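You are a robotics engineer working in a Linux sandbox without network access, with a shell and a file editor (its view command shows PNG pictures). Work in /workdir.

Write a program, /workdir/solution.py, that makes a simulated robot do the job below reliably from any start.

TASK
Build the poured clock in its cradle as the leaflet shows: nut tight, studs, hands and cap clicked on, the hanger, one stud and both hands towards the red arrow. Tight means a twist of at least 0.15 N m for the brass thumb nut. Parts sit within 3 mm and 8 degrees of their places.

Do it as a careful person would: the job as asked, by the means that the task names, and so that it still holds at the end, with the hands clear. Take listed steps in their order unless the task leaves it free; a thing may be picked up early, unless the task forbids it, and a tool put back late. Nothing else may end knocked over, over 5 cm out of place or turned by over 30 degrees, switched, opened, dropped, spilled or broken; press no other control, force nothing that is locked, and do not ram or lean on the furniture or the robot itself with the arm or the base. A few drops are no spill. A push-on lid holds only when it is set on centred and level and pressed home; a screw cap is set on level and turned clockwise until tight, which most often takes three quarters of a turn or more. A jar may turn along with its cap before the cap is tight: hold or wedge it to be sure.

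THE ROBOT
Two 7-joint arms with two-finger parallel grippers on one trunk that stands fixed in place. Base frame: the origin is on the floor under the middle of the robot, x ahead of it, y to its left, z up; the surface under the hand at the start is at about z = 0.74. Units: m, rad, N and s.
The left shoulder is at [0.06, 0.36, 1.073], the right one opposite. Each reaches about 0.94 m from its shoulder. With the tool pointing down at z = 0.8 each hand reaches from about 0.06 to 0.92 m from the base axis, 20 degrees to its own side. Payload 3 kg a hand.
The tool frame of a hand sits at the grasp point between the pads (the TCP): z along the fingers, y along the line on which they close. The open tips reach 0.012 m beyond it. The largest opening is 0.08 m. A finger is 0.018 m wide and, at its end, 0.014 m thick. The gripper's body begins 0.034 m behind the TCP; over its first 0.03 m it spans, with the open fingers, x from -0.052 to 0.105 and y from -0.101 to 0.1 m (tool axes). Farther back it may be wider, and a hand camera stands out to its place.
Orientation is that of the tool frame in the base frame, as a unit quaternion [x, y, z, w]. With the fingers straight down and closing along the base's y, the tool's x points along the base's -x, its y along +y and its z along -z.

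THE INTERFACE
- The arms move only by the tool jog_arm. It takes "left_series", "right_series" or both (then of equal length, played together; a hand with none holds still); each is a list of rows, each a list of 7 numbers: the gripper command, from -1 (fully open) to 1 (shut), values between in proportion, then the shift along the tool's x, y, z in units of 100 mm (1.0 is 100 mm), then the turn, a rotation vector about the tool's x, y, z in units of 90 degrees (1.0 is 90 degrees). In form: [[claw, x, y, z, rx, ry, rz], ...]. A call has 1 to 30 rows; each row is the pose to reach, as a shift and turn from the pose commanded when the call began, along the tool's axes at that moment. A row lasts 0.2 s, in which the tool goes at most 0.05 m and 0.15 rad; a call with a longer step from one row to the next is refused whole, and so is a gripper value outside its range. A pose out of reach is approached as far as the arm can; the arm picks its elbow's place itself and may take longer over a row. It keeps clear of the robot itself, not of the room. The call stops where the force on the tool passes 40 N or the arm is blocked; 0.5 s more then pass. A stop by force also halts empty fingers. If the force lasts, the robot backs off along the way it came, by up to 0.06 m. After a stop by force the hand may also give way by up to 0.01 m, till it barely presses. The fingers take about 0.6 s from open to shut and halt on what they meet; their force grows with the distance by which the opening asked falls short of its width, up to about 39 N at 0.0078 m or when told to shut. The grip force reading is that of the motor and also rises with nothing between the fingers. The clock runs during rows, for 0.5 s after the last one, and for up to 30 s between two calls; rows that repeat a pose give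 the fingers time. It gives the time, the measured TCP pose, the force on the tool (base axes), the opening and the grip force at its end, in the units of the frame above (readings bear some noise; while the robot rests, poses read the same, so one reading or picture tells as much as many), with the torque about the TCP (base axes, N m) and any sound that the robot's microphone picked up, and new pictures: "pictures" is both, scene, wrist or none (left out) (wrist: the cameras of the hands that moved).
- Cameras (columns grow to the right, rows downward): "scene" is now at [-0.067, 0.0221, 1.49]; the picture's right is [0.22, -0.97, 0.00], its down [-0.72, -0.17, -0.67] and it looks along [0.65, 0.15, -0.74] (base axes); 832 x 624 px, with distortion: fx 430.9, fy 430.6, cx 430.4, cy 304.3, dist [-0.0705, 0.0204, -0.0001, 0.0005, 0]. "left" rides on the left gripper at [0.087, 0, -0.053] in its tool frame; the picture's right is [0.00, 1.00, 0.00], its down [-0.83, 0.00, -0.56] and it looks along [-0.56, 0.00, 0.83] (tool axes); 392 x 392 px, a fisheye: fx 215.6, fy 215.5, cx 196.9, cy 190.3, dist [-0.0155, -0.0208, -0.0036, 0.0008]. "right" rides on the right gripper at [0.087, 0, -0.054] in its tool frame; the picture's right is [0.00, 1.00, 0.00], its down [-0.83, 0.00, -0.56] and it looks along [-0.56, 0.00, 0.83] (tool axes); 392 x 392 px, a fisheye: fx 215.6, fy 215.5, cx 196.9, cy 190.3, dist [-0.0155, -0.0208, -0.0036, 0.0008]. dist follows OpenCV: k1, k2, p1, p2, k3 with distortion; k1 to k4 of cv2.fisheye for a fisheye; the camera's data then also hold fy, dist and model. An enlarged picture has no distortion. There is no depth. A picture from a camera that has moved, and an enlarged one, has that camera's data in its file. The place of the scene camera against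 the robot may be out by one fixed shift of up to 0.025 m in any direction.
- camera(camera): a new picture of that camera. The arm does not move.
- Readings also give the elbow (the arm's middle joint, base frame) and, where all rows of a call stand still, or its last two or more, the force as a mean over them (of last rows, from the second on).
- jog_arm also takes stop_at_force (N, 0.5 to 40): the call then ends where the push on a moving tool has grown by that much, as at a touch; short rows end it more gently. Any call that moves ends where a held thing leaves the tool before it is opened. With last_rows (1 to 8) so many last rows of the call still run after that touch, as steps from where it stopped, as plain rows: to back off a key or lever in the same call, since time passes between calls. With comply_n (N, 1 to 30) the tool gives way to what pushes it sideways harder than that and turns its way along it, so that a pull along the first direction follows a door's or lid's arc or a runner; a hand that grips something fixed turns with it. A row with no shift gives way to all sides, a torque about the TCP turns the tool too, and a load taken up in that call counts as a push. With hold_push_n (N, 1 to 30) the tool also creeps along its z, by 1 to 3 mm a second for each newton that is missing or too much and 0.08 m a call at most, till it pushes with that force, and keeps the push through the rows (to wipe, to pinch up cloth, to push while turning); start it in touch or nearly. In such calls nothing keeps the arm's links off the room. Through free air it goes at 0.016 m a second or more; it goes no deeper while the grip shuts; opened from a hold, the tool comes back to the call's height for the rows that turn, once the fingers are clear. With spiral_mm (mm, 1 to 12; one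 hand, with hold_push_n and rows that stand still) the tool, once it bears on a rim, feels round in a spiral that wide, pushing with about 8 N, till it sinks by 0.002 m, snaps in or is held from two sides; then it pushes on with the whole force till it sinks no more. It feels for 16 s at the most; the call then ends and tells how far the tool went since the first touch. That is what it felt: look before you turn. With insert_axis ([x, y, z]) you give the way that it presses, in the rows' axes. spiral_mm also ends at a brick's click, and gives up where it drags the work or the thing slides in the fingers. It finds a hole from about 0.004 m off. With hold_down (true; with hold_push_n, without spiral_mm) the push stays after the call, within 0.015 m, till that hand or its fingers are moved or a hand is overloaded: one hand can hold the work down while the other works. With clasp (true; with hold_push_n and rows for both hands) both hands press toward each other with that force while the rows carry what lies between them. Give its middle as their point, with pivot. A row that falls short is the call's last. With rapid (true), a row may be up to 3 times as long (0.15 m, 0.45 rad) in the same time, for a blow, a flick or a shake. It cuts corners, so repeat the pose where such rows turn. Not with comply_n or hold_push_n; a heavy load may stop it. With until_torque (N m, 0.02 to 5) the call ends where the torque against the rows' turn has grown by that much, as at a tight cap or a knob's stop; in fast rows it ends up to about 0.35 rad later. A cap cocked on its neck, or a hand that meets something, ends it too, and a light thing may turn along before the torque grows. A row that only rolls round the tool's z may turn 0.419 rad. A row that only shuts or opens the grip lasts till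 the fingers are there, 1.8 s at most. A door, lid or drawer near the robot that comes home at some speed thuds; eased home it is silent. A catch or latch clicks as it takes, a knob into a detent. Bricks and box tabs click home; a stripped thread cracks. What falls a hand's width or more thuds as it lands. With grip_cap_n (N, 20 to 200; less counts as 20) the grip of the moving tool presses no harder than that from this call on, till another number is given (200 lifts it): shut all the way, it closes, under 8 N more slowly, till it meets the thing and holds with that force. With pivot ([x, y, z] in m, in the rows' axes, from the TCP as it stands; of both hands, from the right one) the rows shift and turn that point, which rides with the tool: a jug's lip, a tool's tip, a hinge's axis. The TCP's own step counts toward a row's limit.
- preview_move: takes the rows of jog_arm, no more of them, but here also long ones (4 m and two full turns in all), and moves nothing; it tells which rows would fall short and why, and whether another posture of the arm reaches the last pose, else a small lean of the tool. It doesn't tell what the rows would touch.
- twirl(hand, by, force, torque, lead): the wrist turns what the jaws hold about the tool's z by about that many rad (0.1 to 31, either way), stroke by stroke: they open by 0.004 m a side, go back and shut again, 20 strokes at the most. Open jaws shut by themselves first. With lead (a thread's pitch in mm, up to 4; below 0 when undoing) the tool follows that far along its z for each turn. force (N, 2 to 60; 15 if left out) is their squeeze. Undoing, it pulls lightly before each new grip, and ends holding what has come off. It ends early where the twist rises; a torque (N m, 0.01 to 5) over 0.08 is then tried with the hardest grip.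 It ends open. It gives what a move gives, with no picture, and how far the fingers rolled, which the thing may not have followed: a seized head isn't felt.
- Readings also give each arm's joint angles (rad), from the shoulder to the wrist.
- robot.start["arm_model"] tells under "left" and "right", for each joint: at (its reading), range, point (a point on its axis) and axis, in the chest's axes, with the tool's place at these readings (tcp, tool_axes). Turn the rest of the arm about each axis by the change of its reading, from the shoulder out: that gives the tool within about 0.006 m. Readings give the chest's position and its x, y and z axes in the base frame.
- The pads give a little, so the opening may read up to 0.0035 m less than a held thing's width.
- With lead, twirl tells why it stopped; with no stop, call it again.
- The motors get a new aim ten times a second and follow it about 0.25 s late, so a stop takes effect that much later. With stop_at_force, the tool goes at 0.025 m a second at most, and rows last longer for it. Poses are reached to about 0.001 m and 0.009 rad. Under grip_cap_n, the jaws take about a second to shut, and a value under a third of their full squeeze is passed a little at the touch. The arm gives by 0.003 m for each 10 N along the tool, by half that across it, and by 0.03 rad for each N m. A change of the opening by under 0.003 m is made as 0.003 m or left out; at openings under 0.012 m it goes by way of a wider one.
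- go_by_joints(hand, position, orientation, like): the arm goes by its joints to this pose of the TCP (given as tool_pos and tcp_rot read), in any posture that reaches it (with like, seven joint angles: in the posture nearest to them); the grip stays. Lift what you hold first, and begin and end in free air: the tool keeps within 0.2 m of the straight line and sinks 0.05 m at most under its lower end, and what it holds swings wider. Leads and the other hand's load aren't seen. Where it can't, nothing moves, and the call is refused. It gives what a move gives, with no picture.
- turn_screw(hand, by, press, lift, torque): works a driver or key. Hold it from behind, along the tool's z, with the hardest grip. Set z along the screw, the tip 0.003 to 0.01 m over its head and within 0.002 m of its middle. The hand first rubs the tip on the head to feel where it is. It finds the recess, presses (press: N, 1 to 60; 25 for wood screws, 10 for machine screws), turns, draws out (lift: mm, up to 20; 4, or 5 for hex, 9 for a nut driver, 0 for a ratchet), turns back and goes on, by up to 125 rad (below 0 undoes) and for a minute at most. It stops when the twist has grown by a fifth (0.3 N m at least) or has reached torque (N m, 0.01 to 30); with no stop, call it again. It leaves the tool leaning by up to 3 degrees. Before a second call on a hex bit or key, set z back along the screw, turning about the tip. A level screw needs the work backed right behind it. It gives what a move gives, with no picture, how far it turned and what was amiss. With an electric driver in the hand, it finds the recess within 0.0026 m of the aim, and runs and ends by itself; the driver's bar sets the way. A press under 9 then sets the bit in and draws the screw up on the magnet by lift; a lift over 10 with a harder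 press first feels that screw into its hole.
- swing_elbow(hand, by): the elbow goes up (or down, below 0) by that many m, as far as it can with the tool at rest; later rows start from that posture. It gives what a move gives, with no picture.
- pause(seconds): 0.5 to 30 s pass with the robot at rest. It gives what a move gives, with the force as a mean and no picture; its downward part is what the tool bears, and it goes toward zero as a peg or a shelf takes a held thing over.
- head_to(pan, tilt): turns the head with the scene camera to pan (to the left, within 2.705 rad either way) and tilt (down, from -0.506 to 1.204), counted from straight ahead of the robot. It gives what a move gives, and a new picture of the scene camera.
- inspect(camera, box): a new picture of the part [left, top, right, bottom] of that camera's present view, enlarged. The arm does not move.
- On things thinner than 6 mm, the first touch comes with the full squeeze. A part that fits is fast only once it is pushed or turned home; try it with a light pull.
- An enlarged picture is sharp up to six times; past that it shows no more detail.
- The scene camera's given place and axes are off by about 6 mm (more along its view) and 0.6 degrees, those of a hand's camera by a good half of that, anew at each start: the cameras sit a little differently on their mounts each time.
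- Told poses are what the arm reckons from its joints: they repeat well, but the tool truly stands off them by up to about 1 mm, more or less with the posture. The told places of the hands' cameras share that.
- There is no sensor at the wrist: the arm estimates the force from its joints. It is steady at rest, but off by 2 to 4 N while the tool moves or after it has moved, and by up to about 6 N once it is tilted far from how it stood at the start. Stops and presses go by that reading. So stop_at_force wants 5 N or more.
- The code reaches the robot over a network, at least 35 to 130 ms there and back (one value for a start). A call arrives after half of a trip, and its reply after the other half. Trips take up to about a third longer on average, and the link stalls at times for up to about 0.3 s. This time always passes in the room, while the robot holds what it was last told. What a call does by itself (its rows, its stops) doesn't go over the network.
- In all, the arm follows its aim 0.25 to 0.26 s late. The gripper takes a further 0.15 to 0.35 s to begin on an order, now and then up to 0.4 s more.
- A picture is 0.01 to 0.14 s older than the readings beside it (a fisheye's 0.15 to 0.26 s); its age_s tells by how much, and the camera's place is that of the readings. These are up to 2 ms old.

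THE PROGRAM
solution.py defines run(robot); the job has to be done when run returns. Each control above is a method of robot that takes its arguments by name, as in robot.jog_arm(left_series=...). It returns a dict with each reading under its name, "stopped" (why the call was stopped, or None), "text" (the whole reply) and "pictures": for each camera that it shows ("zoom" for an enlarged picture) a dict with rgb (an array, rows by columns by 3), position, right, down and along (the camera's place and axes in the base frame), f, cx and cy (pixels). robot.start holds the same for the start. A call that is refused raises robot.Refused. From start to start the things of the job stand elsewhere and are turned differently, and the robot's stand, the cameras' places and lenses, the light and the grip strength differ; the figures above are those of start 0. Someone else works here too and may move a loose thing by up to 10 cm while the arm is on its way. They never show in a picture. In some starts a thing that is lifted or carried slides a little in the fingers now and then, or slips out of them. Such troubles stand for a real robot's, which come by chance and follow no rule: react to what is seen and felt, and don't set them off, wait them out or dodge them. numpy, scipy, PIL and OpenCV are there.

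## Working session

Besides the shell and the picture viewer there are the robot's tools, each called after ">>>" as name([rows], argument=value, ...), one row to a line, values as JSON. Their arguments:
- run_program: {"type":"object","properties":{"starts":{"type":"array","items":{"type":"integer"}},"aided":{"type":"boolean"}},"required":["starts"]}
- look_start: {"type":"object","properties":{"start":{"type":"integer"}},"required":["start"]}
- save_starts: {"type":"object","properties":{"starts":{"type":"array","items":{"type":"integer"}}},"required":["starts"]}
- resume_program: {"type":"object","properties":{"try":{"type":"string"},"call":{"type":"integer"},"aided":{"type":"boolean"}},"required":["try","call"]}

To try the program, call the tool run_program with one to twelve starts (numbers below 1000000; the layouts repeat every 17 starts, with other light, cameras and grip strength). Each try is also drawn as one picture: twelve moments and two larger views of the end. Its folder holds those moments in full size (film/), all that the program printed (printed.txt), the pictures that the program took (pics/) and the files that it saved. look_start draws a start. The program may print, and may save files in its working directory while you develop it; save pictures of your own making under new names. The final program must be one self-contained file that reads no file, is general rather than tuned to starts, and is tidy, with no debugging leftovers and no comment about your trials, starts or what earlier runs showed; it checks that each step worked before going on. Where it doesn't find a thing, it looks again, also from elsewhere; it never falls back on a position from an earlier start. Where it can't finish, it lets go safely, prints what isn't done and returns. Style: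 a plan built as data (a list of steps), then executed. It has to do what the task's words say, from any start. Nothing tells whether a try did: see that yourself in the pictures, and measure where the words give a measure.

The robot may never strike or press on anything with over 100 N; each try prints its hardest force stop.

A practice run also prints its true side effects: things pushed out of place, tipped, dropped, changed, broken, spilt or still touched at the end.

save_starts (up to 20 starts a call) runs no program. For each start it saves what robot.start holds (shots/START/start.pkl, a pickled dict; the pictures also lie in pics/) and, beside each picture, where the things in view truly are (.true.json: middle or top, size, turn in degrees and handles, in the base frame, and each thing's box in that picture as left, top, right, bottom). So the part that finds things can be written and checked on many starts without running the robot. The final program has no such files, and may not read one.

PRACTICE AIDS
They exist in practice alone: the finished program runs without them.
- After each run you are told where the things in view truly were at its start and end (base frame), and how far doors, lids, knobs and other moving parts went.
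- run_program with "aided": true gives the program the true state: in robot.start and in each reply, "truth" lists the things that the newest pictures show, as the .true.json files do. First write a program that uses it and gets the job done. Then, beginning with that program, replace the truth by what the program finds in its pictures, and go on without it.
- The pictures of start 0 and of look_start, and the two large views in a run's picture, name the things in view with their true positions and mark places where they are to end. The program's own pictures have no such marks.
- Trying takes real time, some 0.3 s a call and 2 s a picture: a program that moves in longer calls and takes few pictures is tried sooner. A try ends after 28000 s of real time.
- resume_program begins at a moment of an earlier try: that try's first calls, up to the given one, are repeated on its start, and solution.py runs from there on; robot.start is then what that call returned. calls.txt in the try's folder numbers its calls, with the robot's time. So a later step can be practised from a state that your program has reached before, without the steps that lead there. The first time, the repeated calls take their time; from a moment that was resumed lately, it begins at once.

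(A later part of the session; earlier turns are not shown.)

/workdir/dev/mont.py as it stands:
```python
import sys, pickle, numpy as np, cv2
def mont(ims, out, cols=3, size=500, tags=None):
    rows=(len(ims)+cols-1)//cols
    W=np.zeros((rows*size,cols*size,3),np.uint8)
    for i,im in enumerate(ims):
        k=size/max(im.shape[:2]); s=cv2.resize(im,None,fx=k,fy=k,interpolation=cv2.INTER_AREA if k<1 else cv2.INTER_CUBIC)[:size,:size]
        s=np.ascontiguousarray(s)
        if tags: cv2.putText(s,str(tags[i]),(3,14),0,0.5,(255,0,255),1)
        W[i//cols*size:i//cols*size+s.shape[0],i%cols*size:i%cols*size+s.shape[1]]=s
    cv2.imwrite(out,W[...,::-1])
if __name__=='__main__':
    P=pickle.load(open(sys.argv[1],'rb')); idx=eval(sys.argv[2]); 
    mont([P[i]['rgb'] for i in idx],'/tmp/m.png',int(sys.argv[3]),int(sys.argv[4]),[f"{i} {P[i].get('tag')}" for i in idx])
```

```bash
cd /workdir; sed -n 400,790p src/g_job.py; cat dev/hook.py dev/x_drop.py
```

```text
        arm.move(arm.aim, min(WIDEST, arm.reading("grip_width") + GAP), rest=3, touching=True)
        arm.load = None
        arm.rise(0.03)

    def put_down(self, arm, goal):
        arm.travel(goal @ arm.hold.inverse + 0.015 * UP, self.terrain)
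        self.check_load(arm)
        if not self.see_load(arm, arm.look(arm.pose(np.vstack(arm.carried())), 8)):
            raise Trouble(f"the {arm.load} has shifted in the fingers")
        arm.lower(goal @ arm.hold.inverse)
        self.let_go(arm)

    def insert(self, arm, seats):
        """Puts the held part into the first of the seats that it gets to. Returns its final pose there.

        A doubtful depth is taken for good only after the part has gone no deeper all round.
        """
        fingers = finger_points(seats[0].part.width, seats[0].part.width + GAP)
        for seat in seats:
            tools = [rest @ arm.hold.inverse + 2 * MM * UP for rest in self.rests(seat)]
            _, tool = best_pose([arm], self.terrain, tools, fingers)
            if tool:
                break
        else:
            raise Trouble(f"the {arm.load} cannot be put in as it is held")
        frame, goal = self.target(seat), tool @ arm.hold + -2 * MM * UP
        hover = tool + ((seat.lead + 4 * MM) * UP - 22 * MM * tool.rot[:, 2] * [1, 1, 0])
        mark = self.sight(arm, hover, seat.landmark, guess(frame, (2.5, 2.5, 0.5), (0.1, 0.1, 1.5)))
        if not mark:
            raise Trouble(f"the {seat.kind} and its place are not seen where they were")
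        mark = flat([*mark.at[:2], frame.at[2]], mark.yaw if seat.kind == "movement" else frame.yaw)
        tool = mark @ frame.inverse @ goal @ arm.hold.inverse
        self.begun = seat
        misses = near_misses((0, 1, -1) if seat.kind == "movement" else (0,))
        for miss, too_high in [*product(misses[:9], [seat.miss / 6]), *product(misses, [seat.miss / 2])]:
            aimed = Pose(tool.at + turn(z=bearing(tool.rot[:, 1]) - 90 * DEG) @ miss.at, miss.rot @ tool.rot)
            arm.move(aimed + (seat.lead + 2 * MM) * UP, step=4 * MM)
            if arm.lower(aimed + -1.5 * MM * UP, slow=seat.lead + 3.5 * MM) - 1.5 * MM < too_high:
                return mark
            arm.rise(4 * MM)
            self.check_load(arm)
        raise Trouble(f"the {seat.kind} does not go into its place")

    def seat_part(self, *seats):
        """Sees to it that a part rests in a seat, the farthest one if it can. Returns the arm and the final pose."""
        seats = sorted(seats, key=lambda seat: -self.target(seat).at[0])
        arm, found = next((arm for arm in self.arms if arm.load), None), None
        if arm or self.begun:
            self.survey_bench()
        if self.begun and not arm:
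            target = self.target(self.begun)
            with suppress(Trouble):
                found = self.look_into(self.begun)
            if self.rig.snapped or found and self.is_seated(self.begun, found.pose, target) and not self.jammed:
                place = found.pose.at if found else target.at
                return self.nearest_arm(place), Pose([*place[:2], target.at[2]], target.rot)
            if found:
                self.map_bench(without=(self.begun.kind, found.pose))
        arm = arm or self.take(seats, found)
        return arm, self.insert(arm, seats)

    def look_into(self, seat, arm=None):
        """Measures the part that is in a seat or close to it."""
        with suppress(Trouble):
            if seat.kind == "nut":
                return self.locate_nut(arm)
        return self.measure(seat.kind, self.target(seat) + seat.proud * UP, 7, arm)

    def is_seated(self, seat, pose, target):
        offset = target.inverse @ pose
        return (norm(offset.at[:2]) < 4.5 * MM and -2.5 * MM < offset.at[2] < seat.proud + 2 * MM
                and offset.tilt < 10 * DEG and (not seat.part.sides or abs(offset.yaw) < 5 * DEG))

    def glance(self, arm, seat, target):
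        """Checks that a part is in its seat, from where the hand is if that will do, and returns its pose."""
        part = seat.part
        shape = [(None, solid) for _, solid in seat.landmark if solid[:, 2].max() > part.height + 2 * MM]
        turns = (3, 3, 5) if part.sides else (0.5, 0.5, 0.1)
        seen = self.spot(arm, part.shape + shape, guess(target + seat.proud / 2 * UP, (1.5, 1.5, 1), turns))
        if not seen or not self.is_seated(seat, seen.pose, target):
            station = arm.aim
            seen = self.look_into(seat, arm)
            if not self.is_seated(seat, seen.pose, target):
                raise Trouble(f"the {seat.kind} is not in its place")
            arm.travel(station, self.terrain)
        return seen.pose

    # ------------------------------------------------------------ the movement

    def fit_movement(self, seat):
        arm, _ = self.seat_part(seat)
        if arm.load:
            self.let_go(arm)
        found = self.measure(seat.kind, self.target(seat), 3, arm)
        if not self.is_seated(seat, found.pose, self.target(seat)) or found.pose.tilt > 2.5 * DEG:
            raise Trouble("the movement is not down in the nest with its hanger to the arrow")
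        self.clock = flat([*found.pose.at[:2], self.clock.at[2]], self.clock.yaw)

    # ------------------------------------------------------------ the face

    def is_passable(self, arm, path):
        tools = [tool for tool, _ in path[::3]]
        return min(self.terrain.clearance(tool(BODY), 5) for tool in tools) > -2 * MM and all(map(arm.reaches, tools[::3]))

    def lift_face(self, arm, face):
        """Levers the face off its stand and pinches its rim."""
        for heading in np.sign(arm.shoulder[1]) * RIM_HEADINGS:
            under, lever, pinched = lever_path(arm, face.at, heading)
            if self.is_passable(arm, under + lever + pinched):
                break
        else:
            raise Trouble("there is no way to lift the face")
        self.stand = flat(face.at, heading)
        self.park(keep=arm)
        arm.travel(under[0][0], Terrain(self.terrain.heights, [face(points_of(PARTS["face"].shape))]), WIDEST)
        seen = observe(self.head.look(face(drum(110, 0))), PARTS["face"].shape, guess(face, (3, 3, 0.1), 0.1))
        if seen.support < 0.4 or norm(seen.pose.at - face.at) > 4 * MM:
            raise Trouble("the face has moved")
        arm.follow(*zip(*under), stop_at_force=8)
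        arm.follow(*zip(*lever), touching=True)
        arm.grip(0, touching=True)
        arm.follow(*zip(*pinched), touching=True)
        arm.load, arm.hold = "face", pinch(arm)
        arm.move(arm.aim + 0.05 * UP, step=0.01)
        self.check_load(arm)

    def release_over(self, arm, support):
        """Where to loosen the pinch over a support: the place of the face's middle, with the tool's orientation."""
        for (slope, height, askew), heading in product(LAYINGS, np.sign(arm.shoulder[1]) * RIM_HEADINGS):
            release = Pose(support.at + height * MM * UP, rim_grasp(arm, support.at, heading, slope * DEG, 0).rot)
            tool = release @ Pose(-pinch(arm)(PARTS["face"].middle))
            if (abs(wrap(heading - support.yaw, 90 * DEG)) < askew * DEG
                    and self.is_passable(arm, laying_path(arm, tool, support.at[2]))):
                return release
        raise Trouble("there is no way to lay the face down")

    def hold_face(self, arm, release):
        """Brings the face to this release pose, as the head camera sees it."""
        part = PARTS["face"]
        arm.travel(release @ Pose(-arm.hold(part.middle)), self.terrain)
        for _ in range(2):
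            self.check_load(arm)
            held, doubt = arm.pose @ arm.hold, np.kron(np.eye(2), arm.pose.rot)
            first = Estimate(held, doubt @ guess(None, (4, 0.3, 4), (2, 0.5, 2)).cov @ doubt.T, 0)
            seen = observe(self.head.look(held(drum(110, 0))), part.shape, first)
            if seen.support < 0.4:
                raise Trouble("the face has shifted in the fingers")
            arm.hold = arm.pose.inverse @ seen.pose
            arm.move(release @ Pose(-arm.hold(part.middle)), step=0.01)

    def check_cradle(self, arm):
        view = self.head.look(self.clock(points_of(BASE)))
        view.blank([arm.pose(solid) for solid in arm.carried() + [BODY]])
        seen = observe(view, BASE, guess(self.clock, (3, 3, 0.1), (0.1, 0.1, 1)))
        if seen.support < 0.3 or norm(seen.pose.at - self.clock.at) > 5 * MM:
            raise Trouble("the cradle has moved")

    def lay_face(self, arm, release, support):
        """Lowers the face to the release pose, feeling for the shaft, and lets it down from there."""
        for miss in near_misses()[:15]:
            goal = release @ Pose(-arm.hold(PARTS["face"].middle)) + 2 * miss.at
            arm.move(goal + 17 * MM * UP, step=0.01)
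            if arm.lower(goal, slow=17 * MM) < 3 * MM:
                break
            arm.rise(5 * MM)
        else:
            raise Trouble("the face does not go over the shaft")
        arm.load = None
        arm.follow(*zip(*laying_path(arm, goal, support.at[2])), touching=True)
        arm.move(arm.aim + (0.08 * UP - 0.02 * level(bearing(goal.rot[:, 2]))), step=0.02)

    def fit_face(self, seat):
        if not self.begun:
            face = self.find("face").pose
            arm, self.stand = self.nearest_arm(face.at), flat(face.at)
            self.map_bench(without=("face", face))
            release = self.release_over(arm, self.target(seat))
            self.lift_face(arm, self.stand)
            self.hold_face(arm, release + 0.02 * UP)
            self.check_cradle(arm)
            self.lay_face(arm, release, self.target(seat))
            self.begun = seat
        self.map_bench()
        found = self.measure("face", self.target(seat), 3)
        if not self.is_seated(seat, found.pose, self.target(seat)) or found.pose.tilt > 2 * DEG:
            raise Trouble("the face does not lie flat round the shaft")

    def read_skew(self, arm):
        face = self.clock + POST_TOP * UP
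        views = self.examine(face(points_of(PARTS["face"].shape)), 8, arm)
        found = likeliest(views, PARTS["face"].shape, [guess(face, 2, 0.1)])
        if found.support < 0.6:
            raise Trouble("the face is not where it was")
        self.clock = flat(found.pose.at - POST_TOP * UP, self.clock.yaw)
        self.skew = wrap(hole_bearing(views, found.pose) - self.clock.yaw, 90 * DEG)
        return found.pose

    def align_face(self, arm):
        """Turns the loose face with both fingertips until a stud hole is towards the arrow."""
        for tolerance in np.linspace(0.8, 2.3, 6) * DEG:
            face = self.read_skew(arm)
            if abs(self.skew + CREEP) < tolerance:
                return
            swing = -1.05 * (self.skew + CREEP)
            touch = Pose(face.at + (6 * MM + TIP) * UP, attitude(bearing(face.at - arm.shoulder) - swing / 2))
            arm.travel(touch + 0.025 * UP, self.terrain, 0.07)
            self.rub(arm, touch, lambda pose: Pose(pose.at, turn(z=swing) @ pose.rot))
        raise Trouble("the face does not turn")

    # ------------------------------------------------------------ the nut

    def locate_nut(self, arm=None):
        """Measures the nut on the shaft, by its top: its side mirrors the face."""
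        shape = NUT_TOP + shaft_above(66)
        first = guess(self.clock + 2 * MM * UP, (2, 2, 2), 0.05)
        found = likeliest(self.examine(first.pose(points_of(shape)), 12, arm), shape, [first])
        if found.support < 0.5:
            raise Trouble("the nut is not on the shaft")
        return found._replace(pose=found.pose + FACE_TOP * UP)

    def screw(self, arm, torques, way=1):
        """Gives the nut a turn, clockwise or back, for each of the torques. Tells whether it came tight twice."""
        if arm.load:
            middle = arm.pose(arm.hold.at)
        else:
            middle = self.locate_nut(arm).pose.at
            tool = Pose(middle + (TIP + 0.025) * UP, attitude(bearing(middle - arm.shoulder)))
            arm.travel(tool, self.terrain, PARTS["nut"].width + GAP)
        stops = 0
        for torque in torques:
            if not arm.load:
                place = Pose([*middle[:2], self.clock.at[2] + FACE_TOP + TIP + 2 * MM], attitude(arm.aim.yaw + np.pi))
                if arm.lower(place) > 2 * MM:
                    raise Trouble("something is in the way at the nut")
            grip = {"force": 60, "torque": torque} if torque else {"force": 20 if way > 0 else 60}
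            reply = self.rig.call("twirl", hand=arm.side, by=way * 6.3, lead=way * 0.75, **grip)
            arm.take_measured()
            arm.load, arm.opening = None, arm.reading("grip_width")
            stops = stops + 1 if reply["stopped"] and (not stops or reply["fingers rolled"] < 1) else 0
            if stops == 2:
                break
        self.let_go(arm)
        return stops == 2

    def fit_nut(self, seat):
        """Runs the nut most of the way down, sets the face straight, and tightens the nut."""
        arm, _ = self.seat_part(seat)
        if arm.load:
            self.screw(arm, [None] * 4)
        else:
            self.screw(arm, [None], way=-1)
        self.align_face(arm)
        if not self.screw(arm, [0.25] * 7 + [0.2] * 3):
            raise Trouble("the nut does not come tight")
        if self.locate_nut(arm).pose.at[2] > self.target(seat).at[2] + 2 * MM:
            raise Trouble("the nut is not down on the face")
        self.read_skew(arm)
        if abs(self.skew) > (2.7 + 0.5 * self.attempt) * DEG:
            raise Trouble("the face has turned away from the arrow")

    # ------------------------------------------------------------ studs, hands and cap

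    def pressing_poses(self, seat, target):
        """Tool poses that put a fingertip on a part, and the opening for them.

        The clock would tip under a push on a stud alone, so the other finger bears on the face beyond the shaft.
        """
        top = target.at + (seat.proud + seat.part.height) * UP
        if seat.kind != "stud":
            return [tips_on(*choice) for choice in product(spun(Pose(top)), TIP_LEANS)], 0.01 * (seat.kind != "cap")
        frame = flat(top, target.yaw) @ Pose(rot=turn(y=-3 * DEG))
        return [tips_on(frame @ Pose(rot=turn(z=side * 90 * DEG)), lean, -side * 47 * MM)
                for side, lean in product((1, -1), TIP_LEANS)], WIDEST

    def press(self, arm, touch, stride):
        """Pushes straight down, harder with each stride, until the part snaps or the arm's limit is reached."""
        rest_force = arm.force
        if arm.lower(touch + -3 * MM * UP, slow=7 * MM) > 6 * MM:
            raise Trouble("the part stands too high")
        push = arm.aim
        while not self.rig.snapped and push.at[2] > touch.at[2] - 0.045:
            push += np.r_[0.12 * MM * (arm.force - rest_force)[:2], -stride]
            if arm.move(push, touching=True)["stopped"]:
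                break
        arm.rise(0.03)

    def click_on(self, *seats):
        arm, target = self.seat_part(*seats)
        if arm.load:
            self.let_go(arm)
        poses, opening = self.pressing_poses(self.begun, target)
        arm, touch = best_pose(self.arms, self.terrain, poses, finger_points(opening, opening) - [0, 0, 0.01])
        if not touch:
            raise Trouble(f"no finger gets onto the {self.begun.kind}")
        self.park(keep=arm)
        strides = [2.5 * MM, 6 * MM, 10 * MM]
        while True:
            arm.travel(touch + 0.03 * UP, self.terrain, max(opening, 0.03))
            seen = self.glance(arm, self.begun, target)
            if self.rig.snapped:
                return
            if not strides:
                self.jammed = True
                raise Trouble(f"the {self.begun.kind} does not click")
            arm.grip(opening)
            self.press(arm, touch + (seen.at - target.at) * [1, 1, 0], strides.pop(0))

    # ------------------------------------------------------------ getting out of trouble

    def set_aside(self, arm):
        """Puts down what a hand holds, in the pose that is easiest."""
        if arm.load == "face":
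            release = self.release_over(arm, self.stand)
            with suppress(Trouble):
                self.hold_face(arm, release + 0.02 * UP)
            self.lay_face(arm, release, self.stand)
            return
        upright, lying = self.stopovers(PARTS[arm.load])
        tools = [goal @ arm.hold.inverse for goal in upright + lying]
        tool = min(tools, key=lambda tool: posture_cost(arm, tool))
        arm.travel(tool + 0.05 * UP, self.terrain)
        arm.lower(tool + -MM * UP, slow=0.05)
        self.let_go(arm)

    def recover(self, for_good=False):
        """Takes the hands out of the way. A held part gets a second chance and is then put down."""
        for arm in self.arms:
            if arm.load and arm.reading("grip_width") > MM:
                arm.rise(0.03)
                self.setbacks += 1
                if for_good or self.setbacks > 1 or arm.load == "face" or not arm.grips(arm.load):
                    self.set_aside(arm)
            elif arm.load or not arm.is_parked:
                self.let_go(arm)
        self.park()

    def carry_out(self, step):
        """Tells whether a step could be done, in several attempts if need be."""
        self.begun, self.jammed, self.rig.snapped = None, False, False
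        for self.attempt in range(ATTEMPTS):
            try:
                if self.attempt:
                    self.recover()
                step.action(self, *(seat for seat in step.seats if seat not in self.fitted))
            except Trouble as trouble:
                print(f"{step.text}: {trouble}")
            else:
                self.fitted += [self.begun] if self.begun else []
                return True
        return False


def shaft_above(height):
    return [(cue, drum(radius, max(low, height), high)) for cue, radius, low, high
            in (("brass", 3.95, 52, 60.7), (None, 2.6, 61, 67.5), ("brass", 1.4, 67.5, 76.8)) if high > height]


NUT_TOP = [("brass", drum(11.1, 61))]
YELLOW_ON = placed(PARTS["yellow hand"].shape, Pose(63.2 * MM * UP))
WHITE_ON = placed(PARTS["white hand"].shape, Pose(69 * MM * UP))
STUD_HOLES = [Seat("stud", 52, 1.3, 4.2, 4.2, [("hole", drum(2.5, 52))], HOLE_CIRCLE, hour) for hour in (12, 3, 6, 9)]

PLAN = [
    Step("look over the bench", Job.get_ready, []),
    Step("movement into the nest, hanger to the arrow", Job.fit_movement, [Seat("movement", 30, 0, 9, 6, POSTS)]),
    Step("face over the shaft", Job.fit_face, [Seat("face", 46, 0, 34, 0, [])]),
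    Step("nut tight, a stud hole to the arrow", Job.fit_nut, [Seat("nut", 52, 5.2, 20, 4, shaft_above(52))]),
    *(Step(f"{nth} stud clicked in", Job.click_on, STUD_HOLES) for nth in ("first", "second", "third", "fourth")),
    Step("yellow hand clicked on, to the arrow", Job.click_on,
         [Seat("yellow hand", 63.2, 1.5, 12.5, 4, NUT_TOP + shaft_above(61))]),
    Step("white hand clicked on, to the arrow", Job.click_on,
         [Seat("white hand", 69, 1.5, 6.5, 6, NUT_TOP + YELLOW_ON + shaft_above(67.2))]),
    Step("cap clicked on", Job.click_on, [Seat("cap", 73, 1.5, 3.5, 2.6, WHITE_ON + shaft_above(73))]),
]


def run(robot):
    job = Job(robot)
    for index, step in enumerate(PLAN):
        if not job.carry_out(step):
            print("Not done: " + "; ".join(step.text for step in PLAN[index:]))
            break
    else:
        print("The clock is built.")
    with suppress(Trouble):
        job.recover(for_good=True)


# ---- dev only
import pickle, builtins, time, traceback, os, io, sys, copy
np.set_printoptions(precision=4, suppress=True, linewidth=250)
_log=open('log.txt','w'); os.makedirs('obs',exist_ok=True)
D=dict(calls=0,obs=0,quiet=0,truth={},t0=time.time(),views=[])
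def log(*a): builtins.print(*a,file=_log,flush=True)
def print(*a): builtins.print(*a); log('>>>',*a)
def ps(p): return f"{(p.at*1000).round(1)} yaw {p.yaw/DEG:.1f} tilt {p.tilt/DEG:.1f}"
def ts(p): return f"{(p.at*1000).round(1)} hd {wrap(bearing(p.rot[:,1])-np.pi/2)/DEG:.0f} ln {np.arcsin(p.rot[2,0])/DEG:.0f} rl {np.arcsin(p.rot[2,1])/DEG:.0f}"
def who():
    f=sys._getframe(2); out=[]
    while f:
        n=f.f_code.co_name
        if n not in ('follow','call','zoom','wrapped','run','carry_out','<module>','_','<lambda>','<listcomp>','<genexpr>','move') and f.f_code.co_filename==who.__code__.co_filename: out.append(n)
        f=f.f_back
    return '<'.join(out[:2])
def patch(obj,name):
    def deco(fn):
        old=obj[name] if isinstance(obj,dict) else getattr(obj,name)
        def wrapped(*a,**k): return fn(old,*a,**k)
        if isinstance(obj,dict): obj[name]=wrapped
        else: setattr(obj,name,wrapped)
    return deco
@patch(Rig,'call')
def _(old,self,control,**k):
    D['calls']+=1; r=old(self,control,**k); D['last']=r
    for t in r.get('truth') or []: D['truth'].setdefault(D['calls'],[]).append(t)
    if control not in('inspect','camera'):
        side=k.get('hand') or ('left' if 'left_series' in k else 'right'); arm=self.arms[side=='right']
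        extra=(r['stopped'] or '')[:60]+' '+str(r.get('heard') or '')+(f" rolled {r.get('fingers rolled')} M{r[side+'_moment']}" if control=='twirl' else '')
        log(f"{D['calls']} {r['time']:.0f}s {who().replace('_<','')} {side[0]} {ts(arm.pose)} F{arm.force.round(0)} w{arm.reading('grip_width')*1000:.1f} {extra}"+(f" J{np.round(arm.reading('joint angles'),1)} e{arm.reading('elbow')[2]:.2f}" if 'travel' in who() or control=='go_by_joints' else ''))
        for l in r['text'].split('\n'):
            if 'out of reach' in l or 'left the' in l or 'slid' in l or 'slip' in l: log('   !!',l)
    return r
def overlay(view,shape,pose,tag):
    im=cv2.resize(np.nan_to_num(view.rgb,nan=90).clip(0,255).astype(np.uint8),None,fx=1.5,fy=1.5,interpolation=cv2.INTER_CUBIC)
    for p in view.project(view.outline(shape,pose,6).points):
        if abs(p).max()<3000: cv2.circle(im,tuple(((p+0.5)*1.5-0.5).round().astype(int).tolist()),1,(0,255,0),-1)
    cv2.putText(im,tag,(3,20),0,0.7,(255,0,255),2); cv2.imwrite(f"obs/{D['obs']:03d}.jpg",im[...,::-1]); D['obs']+=1
def near_truth(pose):
    if not D['truth']: return ''
    T=D['truth'][max(D['truth'])]
    if max(D['truth'])<D['calls']: return ''
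    T=sorted((t for t in T if 'board' not in t['name'] and 'leaf' not in t['name']),key=lambda t:norm(np.array(t['centre'])-pose.at))[:2]
    return ' || '+' '.join(f"{t['name'].split()[-2 if 'hand' in t['name'] else -1]}{(np.array(t['centre'])*1000).round().astype(int).tolist()}y{wrap((t['yaw']+90)*DEG)/DEG:.0f}t{t['tilt']}" for t in T)
def record(views,shape,first,e):
    if SAVE: pickle.dump(([dict(rgb=np.nan_to_num(v.rgb,nan=0).round().clip(0,255).astype(np.uint8),cam=(v.camera.at,v.camera.rot),f=v.focal,m=v.middle) for v in views],shape,[(g.pose.at,g.pose.rot,g.cov) for g in first]),open(f"obs/{D['obs']:03d}.pkl",'wb'))
@patch(globals(),'observe')
def _(old,view,shape,est,**k):
    e=old(view,shape,est,**k)
    if not D['quiet']:
        log(f"   obs{D['obs']} {who().replace('_<','')} s{e.support:.2f} {ps(e.pose)} d{((e.pose.at-est.pose.at)*1000).round(1)}{near_truth(e.pose) if e.pose.at[2]>.5 else ''}"); record([view],shape,[est],e); overlay(view,shape,e.pose,f"{D['obs']} {e.support:.2f}")
    return e
@patch(globals(),'likeliest')
def _(old,views,shape,guesses):
    D['quiet']+=1
    try: e=old(views,shape,guesses)
    finally: D['quiet']-=1
    log(f"   obs{D['obs']} {who().replace('_<','')} s{e.support:.2f} {ps(e.pose)} d{((e.pose.at-guesses[0].pose.at)*1000).round(1)}{near_truth(e.pose)}"); record(views,shape,guesses,e)
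    for v in views: overlay(v,shape,e.pose,f"{D['obs']} {e.support:.2f}")
    return e
@patch(View,'is_dazzled')
def _(old,*a):
    r=old(*a)
    if r: log('   dazzled')
    return r
@patch(globals(),'plan_route')
def _(old,arms,terrain,part,start,goals,leans):
    t=time.time(); r=old(arms,terrain,part,start,goals,leans)
    log(f"   route {time.time()-t:.1f}s",'none' if not r else f"{r.arm.side} cost {r.cost:.2f} mid {(r.hold(part.middle)*1000).round(1)} pick {ts(r.pick)} place {ts(r.place)}"); return r
@patch(Head,'refresh')
def _(old,self):
    old(self); S=self.survey
    log('   survey',' '.join(f"{k[:3]}:{','.join(str((p.at[:2]*1000).round().astype(int).tolist()) for p in v)}" for k,v in S.things.items() if v).replace(', ',' '))
    im=np.nan_to_num(np.fmax.reduce([v.sample(BENCH) for v in self.views])).clip(0,255).astype(np.uint8)
    cv2.imwrite(f"obs/survey{D['calls']:04d}.jpg",im[::-1,::-1,::-1],[cv2.IMWRITE_JPEG_QUALITY,97,cv2.IMWRITE_JPEG_SAMPLING_FACTOR,cv2.IMWRITE_JPEG_SAMPLING_FACTOR_111111 if hasattr(cv2,'IMWRITE_JPEG_SAMPLING_FACTOR_111111') else cv2.IMWRITE_JPEG_SAMPLING_FACTOR_444])
    T={str(t['centre']):t for c in (D['calls']-1,D['calls']) for t in D['truth'].get(c,[])}
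    pickle.dump((S.eye,list(T.values())),open(f"obs/survey{D['calls']:04d}.pkl",'wb'))
    if D.pop('dropped',0): log('   TRUE',' '.join(f"{t['name'].split()[-2 if 'hand' in t['name'] else -1]}{(np.array(t['centre'])*1000).round().astype(int).tolist()}y{wrap((t['yaw']+90)*DEG)/DEG:.0f}t{t['tilt']}" for t in T.values() if D['kind'] in t['name']))
@patch(Job,'read_skew')
def _(old,self,*a):
    r=old(self,*a); log(f"   skew {self.skew/DEG:.1f} (clock yaw {self.clock.yaw/DEG:.1f})"); return r
SEATS=[None]+[st.seats[0] for st in PLAN[1:4]]+STUD_HOLES+[st.seats[0] for st in PLAN[8:]]
def dump(o,f):
    def enc(o):
        if isinstance(o,Seat): return ('@seat',SEATS.index(o))
        if isinstance(o,Pose): return ('@pose',o.at,o.rot)
        if isinstance(o,list): return [enc(x) for x in o]
        if isinstance(o,dict) and all(isinstance(x,Pose) for x in o.values()): return {k:enc(x) for k,x in o.items()}
        return o
    j=o; pickle.dump(dict(start=D['start'],calls=D['calls'],job={k:enc(v) for k,v in vars(j).items() if k not in('rig','arms','head','terrain')},heights=cv2.imencode('.png',((j.terrain.heights-TABLE)*10000).astype(np.uint16))[1],
        arms=[{k:enc(v) for k,v in vars(a).items() if k in('aim','doubt','samples','lens','opening','load','hold')} for a in j.arms],
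        head=j.head and {k:enc(v) for k,v in vars(j.head).items() if k in('lessons','optics','told','camera')}),open(f,'wb'))
def restore(robot,f):
    s=pickle.load(open(f,'rb'))
    def dec(o):
        if isinstance(o,tuple) and o and isinstance(o[0],str): return SEATS[o[1]] if o[0]=='@seat' else Pose(o[1],o[2])
        if isinstance(o,dict) and 'rgb' not in o and 'cradle' not in o: return {k:dec(x) for k,x in o.items()}
        return [dec(x) for x in o] if isinstance(o,list) else o
    class Fake: start=s['start']
    j=Job(Fake); j.rig.robot=robot; D['start']=s['start']; D['calls']=s['calls']
    j.rig.readings=robot.start if 'left_tool_pos' in robot.start else j.rig.call('pause',seconds=0.5)
    vars(j).update({k:dec(v) for k,v in s['job'].items()}); j.terrain=Terrain(cv2.imdecode(s['heights'],-1)[-740:]/10000+TABLE)
    for a,v in zip(j.arms,s['arms']): vars(a).update({k:dec(x) for k,x in v.items()})
    if s['head']: j.head=Head.__new__(Head); vars(j.head).update({k:dec(v) for k,v in s['head'].items()},rig=j.rig)
    return j
_Job=Job
@patch(Job,'carry_out')
def _(old,self,step):
    i=[s is step for s in PLAN].index(True)
    if i<FIRST or i>LAST: return True
    dump(self,f'state{i}.pkl'); log(f"=== step {i} at call {D['calls']} real {time.time()-D['t0']:.0f}s: {step.text}"); return old(self,step)
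_run=run
def run(robot):
    global Job
    D['robot']=robot; D['start']=dict(robot.start)
    if RESUME: j=restore(robot,f'/workdir/runs/{RESUME}/state{FIRST}.pkl'); Job=lambda r:j
    try: _run(robot)
    except Exception: print(traceback.format_exc()[-1500:])
    log(f"=== end at call {D['calls']} real {time.time()-D['t0']:.0f}s")
DROPS=dict(eval(os.environ.get('DROPS','{}'))) or {3:1,4:1,6:1,8:2,9:2,10:2}
@patch(_Job,'carry_out')
def _(old,self,step):
    i=[s is step for s in PLAN].index(True); D['todrop']=DROPS.get(i,0)
    D.setdefault('rng',np.random.default_rng(int(1e4*sum(D['start']['left_tool_pos']))+SEED))
    return old(self,step) or i>=4
@patch(Arm,'follow')
def _(old,self,poses,openings=None,touching=False,**k):
    if self.load and D.get('todrop') and sys._getframe(2).f_code.co_name=='travel' and len(poses)>8:
        D['todrop']-=1; n=int(D['rng'].integers(1,min(9,len(poses)-5))); kind=self.load; w=min(WIDEST,self.reading('grip_width')+0.012)
        self.load=None
        old(self,poses[:n+3],[self.opening]*n+[w]*3,True); self.take_measured(); D['dropped']=1; D['kind']=kind
        log(f"   DROP {kind} at {ts(self.pose)}")
        raise Trouble(f"the {kind} was dropped")
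    return old(self,poses,openings,touching,**k)
SEED=1
```

```bash
cd /workdir; ls runs | tail -20; cat dev/drops; dev/drops 050 | cut -c1-200 | head -120
```

```text
047_start104
047_start105
047_start107
047_start108
047_start109
047_start111
047_start112
047_start15
047_start4
047_start8
048_start111
049_start111
050_start119
050_start121
050_start123
050_start125
050_start128
050_start129
050_start131
050_start133
#!/usr/bin/env python3
import sys,glob,re
for d in sorted(glob.glob('/workdir/runs/'+sys.argv[1]+'*')):
    print('##',d.split('/')[-1]); out=[]
    L=open(d+'/log.txt').read().split('\n'); call=0
    for i,l in enumerate(L):
        m=re.match(r'(\d+) \d+s',l)
        if m: call=int(m[1])
        if l.startswith('=== step'):
            if len(out)>1: print(' '.join(out))
            out=['S'+l.split()[2]]
        elif 'TRUE' in l:
            t=l.split('TRUE')[1].strip().replace(', ',',')
            out.append(f"\n   @{call} "+(t if len(t)<60 else 'studs')+' ->')
        elif l.startswith('>>>') and 'was dropped' not in l and ': ' in l:
            t=l.split(': ',1)[1]; t=re.sub(r'(the )?(yellow hand|white hand|cap|stud|nut|movement) ?','',t)[:22]
            if out[-1].startswith(t): out[-1]+='+'
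            else: out.append(t+';')
        elif re.match(r'\d+ \d+s rub(<drag_clear| [lr])',l) and out[0]!='S3': 
            if out[-1].startswith('DRAG'): out[-1]+='+'
            else: out.append('DRAG')
        elif ' snap' in l and not out[-1]=='ok': out.append('ok')
    print(' '.join(out))
## 050_start119
S3 
   @104 nut[653,-20,744]y-51t0 -> is not where it was se;
S4 
   @232 studs -> ok
S5 ok
S6 
   @344 studs -> has slipped out of the; is not in its place; ok
S7 ok
S8 
   @513 yellow[640,-73,751]y-8t0 -> DRAG++ 
   @586 yellow[653,-46,751]y-32t0 -> ok
S9 DRAG+++ does not come within r; DRAG+++ does not come within r; DRAG something is in the wa;+ DRAG 
   @865 white[721,-63,751]y40t0 -> 
   @889 white[727,83,794]y69t0 -> is not where it was se;+
S10 
   @932 cap[715,-126,753]y-22t0 -> 
   @958 cap[718,16,744]y-45t0 -> is not where it was se;+ and its place are not ;+ is not where it was se; ok
## 050_start121
S3 
   @96 nut[660,-312,753]y117t0 ->
S4 
   @194 studs -> ok
S5 ok
S6 
   @303 studs -> ok
S7 ok
S8 
   @410 yellow[719,-76,742]y10t0 -> DRAG+ 
   @466 yellow[707,-64,742]y72t0 -> ok
S9 
   @533 white[698,-218,751]y10t0 -> DRAG+++ does not come within r; DRAG+++ does not come within r; DRAG 
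   @700 white[753,-190,751]y13t0 -> ok
S10 
   @766 cap[794,-154,753]y-26t0 -> 
   @790 cap[780,-73,745]y0t180 -> ok
## 050_start123
S3 
   @101 nut[585,-73,744]y127t0 ->
S4 
   @198 studs -> ok
S5 ok
S6 
   @305 studs -> ok
S7 ok
S8 
   @412 yellow[687,-94,742]y-45t0 -> there is no way to tak;+++++ DRAG+++ does not come within r;
S9 
   @579 white[680,-198,751]y-3t0 -> DRAG no is to be found;+ is not where it was se;+ no is to be found;++
S10 
   @850 cap[723,-5,796]y52t0 -> 
   @876 cap[720,-15,798]y80t90 -> no is to be found;+++++
## 050_start125
S3 
   @128 nut[514,-185,744]y58t0 ->
S4 
   @230 studs -> has slipped out of the; is not where it was se; the cradle is not to b;++++
S5 the cradle is not to b;+++++++
S6 the cradle is not to b;+++++++
S7 the cradle is not to b;+++++++
S8 the cradle is not to b;+++++++
S9 the cradle is not to b;+++++++
S10 the cradle is not to b;+++++++
## 050_start128
S3 
   @109 nut[567,-229,744]y105t0 ->
S4 
   @218 studs -> ok
S5 ok
S6 
   @356 studs -> ok
S7 ok
S8 
   @454 yellow[692,-147,763]y14t0 -> no is to be found;++ DRAG+++ does not come within r; DRAG+++ does not come within r; something is in the wa;+
S9 
   @757 white[653,-321,751]y8t0 -> DRAG+++ does not come within r; DRAG+++ does not come within r; DRAG+++ does not come within r; DRAG+++ does not come within r; DRAG+++ does not come within r; DRAG+
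   @1114 white[715,-268,751]y22t0 -> and its place are not ;
S10 
   @1146 white[677,-111,794]y-171t0 -> 
   @1168 cap[769,-245,747]y-89t90 -> and its place are not ;+++++
## 050_start129
S3 
   @101 nut[551,-114,753]y22t0 -> is not where it was se;
S4 
   @213 studs -> ok
S5 ok
S6 
   @352 studs -> ok
S7 ok
S8 
   @461 yellow[644,-14,746]y170t95 -> no is to be found;++++++
S9 
   @708 white[654,-62,755]y44t11 -> 
   @731 white[670,44,794]y19t0 -> and its place are not ;+++++
S10 
   @878 white[677,-66,754]y20t33 -> 
   @901 cap[692,-48,753]y36t0 -> and its place are not ;+++++
## 050_start131
S3 
   @103 nut[592,-161,744]y78t0 ->
S4 
   @210 studs -> something is in the wa; ok
S5 something is in the wa; ok
S6 
   @364 studs -> ok
S7 ok
S8 
   @473 yellow[713,-149,742]y27t0 -> 
   @496 yellow[716,-134,742]y47t0 -> ok
S9 
   @562 white[713,-250,751]y12t0 -> DRAG+++ does not come within r; DRAG++ 
   @689 white[744,-46,794]y63t0 -> ok
S10 
   @756  -> 
   @779 cap[805,-142,744]y150t0 -> something is in the wa; ok
## 050_start133
S3 
   @122 nut[465,-232,744]y-76t0 ->
S4 
   @219 studs -> ok
```

```bash
cd /workdir; cat dev/lib.py dev/ed.py dev/t20.py dev/t26.py dev/lg dev/ob | cut -c1-260
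```

```text
import sys,glob,pickle,os
sys.path.insert(0,'/workdir/dev')
exec(''.join(open(f).read() for f in sorted(glob.glob('/workdir/src/[a-z]_*.py'))))
np.set_printoptions(precision=2, suppress=True, linewidth=200)
from mont import mont
def rundir(s): return sorted(glob.glob('/workdir/runs/*'+s))[-1]
def load(run,i):
    vs,shape,gs=pickle.load(open(f'{rundir(run)}/obs/{i:03d}.pkl','rb')); views=[]
    for d in vs:
        v=View.__new__(View); v.camera=Pose(*d['cam']); v.focal=d['f']; v.middle=d['m']; v.maps={}
        v.rgb=d['rgb'].astype(np.float32); v.rgb[(d['rgb']==0).all(2)]=np.nan; views.append(v)
    return views,shape,[Estimate(Pose(a,r),c,0) for a,r,c in gs]
def ps(p): return f"{(p.at*1000).round(1)} yaw {p.yaw/DEG:.1f} tilt {p.tilt/DEG:.1f}"
def draw(view,shape,pose,tag='',margin=8,size=600,spacing=5):
    px=view.project(pose(points_of(shape))); m=margin*MM/view.pixel_size(pose.at)
    c=(px.min(0)+px.max(0))/2; h=np.ptp(px,axis=0).max()/2+m; k=size/(2*h)
    M=np.array([[k,0,size/2-k*c[0]],[0,k,size/2-k*c[1]]])
    im=cv2.warpAffine(np.nan_to_num(view.rgb,nan=90).clip(0,255).astype(np.uint8),M,(size,size),flags=cv2.INTER_CUBIC)
    for p in view.project(view.outline(shape,pose,spacing).points):
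        q=M@[*p,1]
        if abs(q).max()<3000: cv2.circle(im,tuple(q.round().astype(int).tolist()),1,(0,255,0),-1)
    cv2.putText(im,tag,(3,20),0,0.7,(255,0,255),2); return im
def tune(make,p0,cases,step=0.3,rounds=3):
    """cases: list of (views,guess). coordinate search on mean squared edge offsets"""
    def score(p):
        sh=make(*p); t=0
        for views,g in cases:
            e=g
            for v in views: e=observe(v,sh,e)
            for v in views:
                o=v.outline(sh,e.pose,2); off,cl,vis=v.edges(o,5); t+=(cl/(1+(off/1.0)**2)).sum()/(vis.sum()+5)
        return t/sum(len(c[0]) for c in cases)
    p=list(p0); best=score(p)
    for r in range(rounds):
        for i in range(len(p)):
            for sg in (1,-1):
                while True:
                    q=list(p); q[i]+=sg*step; s=score(q)
                    if s<=best: break
                    p,best=q,s
        step/=2
    return np.round(p,2),best
def edit(f,*pairs):
    f='/workdir/src/'+f if '/' not in f else f
    s=open(f).read()
    for p in pairs:
        assert s.count(p[0])==1,(s.count(p[0]),p[0])
        if len(p)==2: s=s.replace(*p)
        else:
            i=s.index(p[0]); j=s.index(p[1],i); s=s[:i]+p[2]+s[j:]
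    open(f,'w').write(s)
exec(open('/workdir/dev/lib.py').read())
import json,time
def ts(p): return f"hd {wrap(bearing(p.rot[:,1])-np.pi/2)/DEG:.0f} ln {np.arcsin(p.rot[2,0])/DEG:.0f} rl {np.arcsin(p.rot[2,1])/DEG:.0f}"
def mock(n):
    class R: start=pickle.load(open(f'/workdir/shots/{n}/start.pkl','rb'))
    j=Job(R); T=json.load(open(f'/workdir/shots/{n}/pics/000_scene.true.json'))['things']
    t=[t for t in T if 'cradle' in t['name']][0]; yaw=(t['yaw']+90)*DEG
    j.clock=flat(np.array([*t['centre'][:2],TABLE])-0.015*level(yaw),yaw)
    j.terrain=Terrain(np.full(BENCH.shape[:2],TABLE),[j.clock(s) for _,s in BASE+POSTS]+[j.clock(drum(85,52)),j.clock(drum(11,61)),j.clock(drum(2,77))])
    return j,T
def rs(r,part): return 'none' if not r else f"{r.arm.side[0]} {r.cost:.1f} mid{(r.hold(part.middle)*1000).round()[::2]} [{ts(r.pick)}]>[{ts(r.place)}]"
if __name__=='__main__':
  part=PARTS['stud']
  for n in eval(sys.argv[1]):
    j,T=mock(n); spot=np.array([0.45,0,TABLE])
    lying=[pose@Pose(rot=turn(y=90*DEG)@turn(z=h))@Pose(-part.middle) for pose in spun(Pose(spot+6.5*MM*UP)) for h in (0,np.pi)]
    print(n,j.clock.at[:2])
    for seat in STUD_HOLES:
        rest=j.target(seat)+seat.proud*UP; t=time.time()
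        r=plan_route(j.arms,j.terrain,part,lying,spun(rest),ALL_LEANS)
        print('   ',round(bearing(rest.at-j.clock.at)/DEG),rs(r,part),f'{time.time()-t:.1f}s')
from lib import *
import re
from collections import defaultdict
def observe2(view, shape, estimate, sb):
    prior = estimate.cov + guess(None, 0.3, 0.05).cov
    pose, step = search(view, shape, estimate._replace(cov=prior))
    stiffness = np.zeros((7,7)); stiffness[:6,:6]=np.linalg.inv(prior); stiffness[6,6]=1/sb**2; swell=0
    for reach in np.geomspace(max(2.5 * step, 1.5 * MM / view.pixel_size(pose.at)), 4, 7).round().astype(int):
        outline = view.outline(shape, pose)
        offsets, clear, visible = view.edges(outline, reach)
        slopes = np.c_[view.slopes(outline, pose),np.ones(len(offsets))]
        weights = clear / (1 + ((offsets-swell) / (0.4 * reach)) ** 2) ** 2 * 25 / (visible.sum() + 25)
        cov = np.linalg.inv(stiffness + slopes.T @ (weights[:, None] * slopes))
        back = np.r_[estimate.pose.at - pose.at, rotvec(estimate.pose.rot @ pose.rot.T),0]
        change=cov @ (slopes.T @ (weights * offsets) + stiffness @ back)
        pose = nudged(pose, change[:6]); swell=change[6]
    return Estimate(pose, cov[:6,:6], (clear / (1 + ((offsets-swell) / 1.5) ** 4)).sum() / (visible.sum() + 5)),swell
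if __name__=='__main__':
  res=defaultdict(list)
  for f in sorted(glob.glob('/workdir/runs/04[016]*/log.txt')):
    run=f.split('/')[-2]; step=None
    for l in open(f):
        m=re.match(r'=== step (\d+)',l)
        if m: step=int(m[1])
        m=re.match(r'\s+obs(\d+) (glance|sight<pick|sight<insert|check_load)\S* s([\d.]+)',l)
        if not m or float(m[3])<0.55: continue
        views,shape,gs=load(run,int(m[1])); v=views[0]; g=gs[0]
        if m[2]=='check_load': v.camera=v.camera
        row=[]
        for sb in (1e-3,1.5):
            try: e,sw=observe2(v,shape,g,sb)
            except Trouble: break
            row+=[(e.pose.at-g.pose.at)[2]*1000,e.pose.at[2]*1000,e.support]
        else: res[m[2],'stud' if 4<=step<=7 else step].append(row+[sw,v.pixel_size(g.pose.at)*1000])
  pickle.dump(dict(res),open('/tmp/res.pkl','wb'))
  for k,v in sorted(res.items(),key=str):
    v=np.array(v); print(k,len(v),'dz old %.2f±%.2f new %.2f±%.2f | z old %.1f±%.2f new %.1f±%.2f | sup %.2f %.2f | swell %.2f±%.2f px %.2f'%(v[:,0].mean(),v[:,0].std(),v[:,3].mean(),v[:,3].std(),v[:,1].mean(),v[:,1].std(),v[:,4].mean(),v[:,4].std(),v[:,2].mea
#!/bin/bash
# lg RUN [FIRSTSTEP [LASTSTEP]] : compact log
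d=$(ls -d /workdir/runs/*$1* | tail -1)
sed -n "/=== step ${2:-[0-9]*} /,/=== step $((${3:-98}+1)) /p" $d/log.txt | grep -v "s travel\|s rise\|s grip\|s let_go\|s park\|s press${X:+\|$X}" | sed 's/stopped in row [0-9]* ([a-z]* hand): the force on the tool changed.*/TOUCH/; s/  */ /g; s/\[ /[/g; s/-0
#!/usr/bin/env python3
import sys,glob,cv2,os
sys.path.insert(0,'/workdir/dev')
from mont import mont
run=sorted(glob.glob('/workdir/runs/*'+sys.argv[1]))[-1]; idx=list(eval(sys.argv[2])); idx=[i for i in idx if os.path.exists(f'{run}/obs/{i:03d}.jpg')]
mont([cv2.imread(f'{run}/obs/{i:03d}.jpg')[...,::-1] for i in idx],'/tmp/m.png',int(sys.argv[3]) if len(sys.argv)>3 else 4,int(sys.argv[4]) if len(sys.argv)>4 else 400)
```

```bash
cd /workdir; grep -h -o "the [a-z ]* has slipped out" runs/*/log.txt | sort | uniq -c; for k in "lift_face" ; do grep -l "$k" runs/*/log.txt | sed 's/.*start//; s/\/.*//' | sort -u | wc -l;  grep -l "$k" runs/*/log.txt | wc -l; done; grep -B6 -h "has slipped out" runs/0[45]*/log.txt | grep -v "obs\|route\|survey" | cut -c1-150 | tail -70
```

```text
      2 the nut has slipped out
      4 the stud has slipped out
      2 the yellow hand has slipped out
34
43
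292 693s lower<pick r [ 766.  -164.3  775.6] hd -15 ln -5 rl -0 F[ 0.  2. -2.] w22.6  
293 695s lower<pick r [ 766.2 -164.1  767.7] hd -15 ln -5 rl -0 F[-1.  1. -2.] w22.6  
294 696s grip<pick r [ 766.2 -164.1  767.8] hd -15 ln -5 rl -0 F[-1.  1. -2.] w11.7  
295 698s rise<pick r [ 765.2 -164.3  797.6] hd -15 ln -5 rl -0 F[-1.  1. -3.] w11.7  
296 699s travel<sight r [ 763.5 -143.3  870.4] hd -6 ln -5 rl -0 F[-0.  2. -1.] w0.0 stopped in row 5 (right hand): the held thing left the tool;  J[ 
   !! stopped in row 5 (right hand): the held thing left the tool; the commanded pose is now the measured one
>>> third stud clicked in: the stud has slipped out of the fingers
--
352 799s lower<pick r [ 718.5 -335.4  775.7] hd -0 ln -0 rl 0 F[-1.  1. -2.] w23.0  
353 801s lower<pick r [ 718.4 -335.9  767.9] hd -0 ln -0 rl 0 F[ 0.  1. -2.] w23.0  
354 802s grip<pick r [ 718.4 -335.9  767.9] hd -0 ln -0 rl 0 F[ 0.  1. -2.] w11.7  
355 804s rise<pick r [ 718.3 -335.3  797.6] hd -0 ln -0 rl 0 F[ 0.  2. -2.] w11.7  
356 806s travel<sight r [ 714.7 -203.4  870.3] hd 41 ln 0 rl 0 F[-2. -0. -2.] w0.0 stopped in row 9 (right hand): the held thing left the tool; thud J
   !! stopped in row 9 (right hand): the held thing left the tool; the commanded pose is now the measured one
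>>> fourth stud clicked in: the stud has slipped out of the fingers
--
97 203s lower<pick r [ 394.1 -246.8  763.5] hd 15 ln -0 rl 0 F[-1. -1.  1.] w32.0  
98 205s lower<pick r [ 394.2 -246.9  755. ] hd 15 ln -0 rl 0 F[-3. -2.  0.] w32.0  
99 206s grip<pick r [ 394.6 -247.   755.2] hd 15 ln 0 rl 0 F[-1. -1. -0.] w21.5  
100 208s rise<pick r [ 394.4 -247.1  785.2] hd 15 ln 0 rl 0 F[-3. -2. -1.] w21.5  
101 210s travel<sight r [ 576.6 -150.4  834.7] hd 71 ln -0 rl 0 F[-3.  0. -0.] w0.0 stopped in row 9 (right hand): the held thing left the tool;  J[ 0
   !! stopped in row 9 (right hand): the held thing left the tool; the commanded pose is now the measured one
>>> nut tight, a stud hole to the arrow: the nut has slipped out of the fingers
--
105 195s lower<pick l [ 514.9 -181.   767.3] hd 3 ln -25 rl -0 F[-0.  0. -1.] w32.9  
106 197s lower<pick l [ 514.9 -181.2  759.5] hd 3 ln -25 rl -1 F[-1. -0. -0.] w32.9  
107 199s grip<pick l [ 514.8 -181.2  759.7] hd 3 ln -25 rl -0 F[-1.  0.  0.] w21.4  
108 200s rise<pick l [ 514.9 -180.6  789.5] hd 3 ln -25 rl -0 F[ 1. -0. -0.] w21.4  
109 202s travel<sight l [617.9 -59.7 826.4] hd 24 ln -15 rl -2 F[ 0. -0. -0.] w0.0 stopped in row 7 (left hand): the held thing left the tool;   J[ 1.
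   !! stopped in row 7 (left hand): the held thing left the tool; the commanded pose is now the measured one
>>> nut tight, a stud hole to the arrow: the nut has slipped out of the fingers
--
351 810s lower<pick r [ 608.5 -296.6  777.1] hd -3 ln 0 rl 0 F[-1. -2.  3.] w26.1  
352 811s lower<pick r [ 609.2 -296.6  768.7] hd -3 ln 0 rl 0 F[-1.  0.  2.] w26.1  
353 813s grip<pick r [ 609.3 -296.5  768.8] hd -3 ln 0 rl -0 F[-1. -0.  0.] w14.9  
354 814s rise<pick r [ 609.  -296.5  798.8] hd -3 ln 0 rl -0 F[ 0.  0. -2.] w14.9  
355 815s travel<sight r [ 646.3 -238.5  819.3] hd 22 ln 1 rl -0 F[1. 0. 2.] w0.0 stopped in row 5 (right hand): the held thing left the tool;  J[ 0.1 
   !! stopped in row 5 (right hand): the held thing left the tool; the commanded pose is now the measured one
>>> yellow hand clicked on, to the arrow: the yellow hand has slipped out of the fingers
--
351 810s lower<pick r [ 609.6 -296.4  777. ] hd -3 ln 0 rl -0 F[-1. -2.  2.] w26.1  
352 812s lower<pick r [ 609.4 -296.2  768.6] hd -3 ln 0 rl -0 F[ 0. -1.  2.] w26.1  
353 813s grip<pick r [ 609.4 -296.2  768.7] hd -3 ln 0 rl -0 F[ 0. -1.  2.] w14.9  
354 814s rise<pick r [ 609.  -296.2  798.9] hd -3 ln 0 rl -0 F[-1.  0. -1.] w14.9  
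355 816s travel<sight r [ 646.5 -239.4  819.9] hd 22 ln 0 rl 0 F[-1.  0.  1.] w0.0 stopped in row 5 (right hand): the held thing left the tool;  J[ 0.
   !! stopped in row 5 (right hand): the held thing left the tool; the commanded pose is now the measured one
>>> yellow hand clicked on, to the arrow: the yellow hand has slipped out of the fingers
--
359 884s lower r [ 685.6 -232.4  774. ] hd 124 ln 20 rl 0 F[0. 1. 2.] w22.6  
360 886s lower r [ 685.7 -232.6  766. ] hd 124 ln 20 rl 0 F[0. 1. 1.] w22.6  
361 888s grip r [ 685.7 -232.7  766. ] hd 124 ln 20 rl 0 F[0. 1. 1.] w11.5  
362 889s rise r [ 685.6 -231.9  796.3] hd 124 ln 20 rl 0 F[ 1.  0. -2.] w11.5  
363 890s travel r [ 628.7 -153.1  811.1] hd 128 ln 16 rl -1 F[ 2. -0. -1.] w0.0 stopped in row 6 (right hand): the held thing left the tool;  J[ 0.1  
   !! stopped in row 6 (right hand): the held thing left the tool; the commanded pose is now the measured one
>>> third stud clicked in: the stud has slipped out of the fingers
--
245 639s lower r [ 752.2 -284.8  775.2] hd 0 ln 0 rl -0 F[-0.  1.  1.] w23.0  
246 641s lower r [ 752.4 -284.9  767.3] hd 0 ln 0 rl -0 F[-1.  1.  0.] w23.0  
247 642s grip r [ 752.4 -284.9  767.3] hd 0 ln 0 rl -0 F[-1.  1.  0.] w11.7  
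248 644s rise r [ 752.9 -284.4  797.1] hd 0 ln 0 rl -0 F[-0.  1. -2.] w11.7  
249 646s travel r [ 765.3 -220.1  869.8] hd -20 ln 0 rl -0 F[-1. -0. -1.] w0.0 stopped in row 8 (right hand): the held thing left the tool; thud J[ 0.
   !! stopped in row 8 (right hand): the held thing left the tool; the commanded pose is now the measured one
>>> first stud clicked in: the stud has slipped out of the fingers
```

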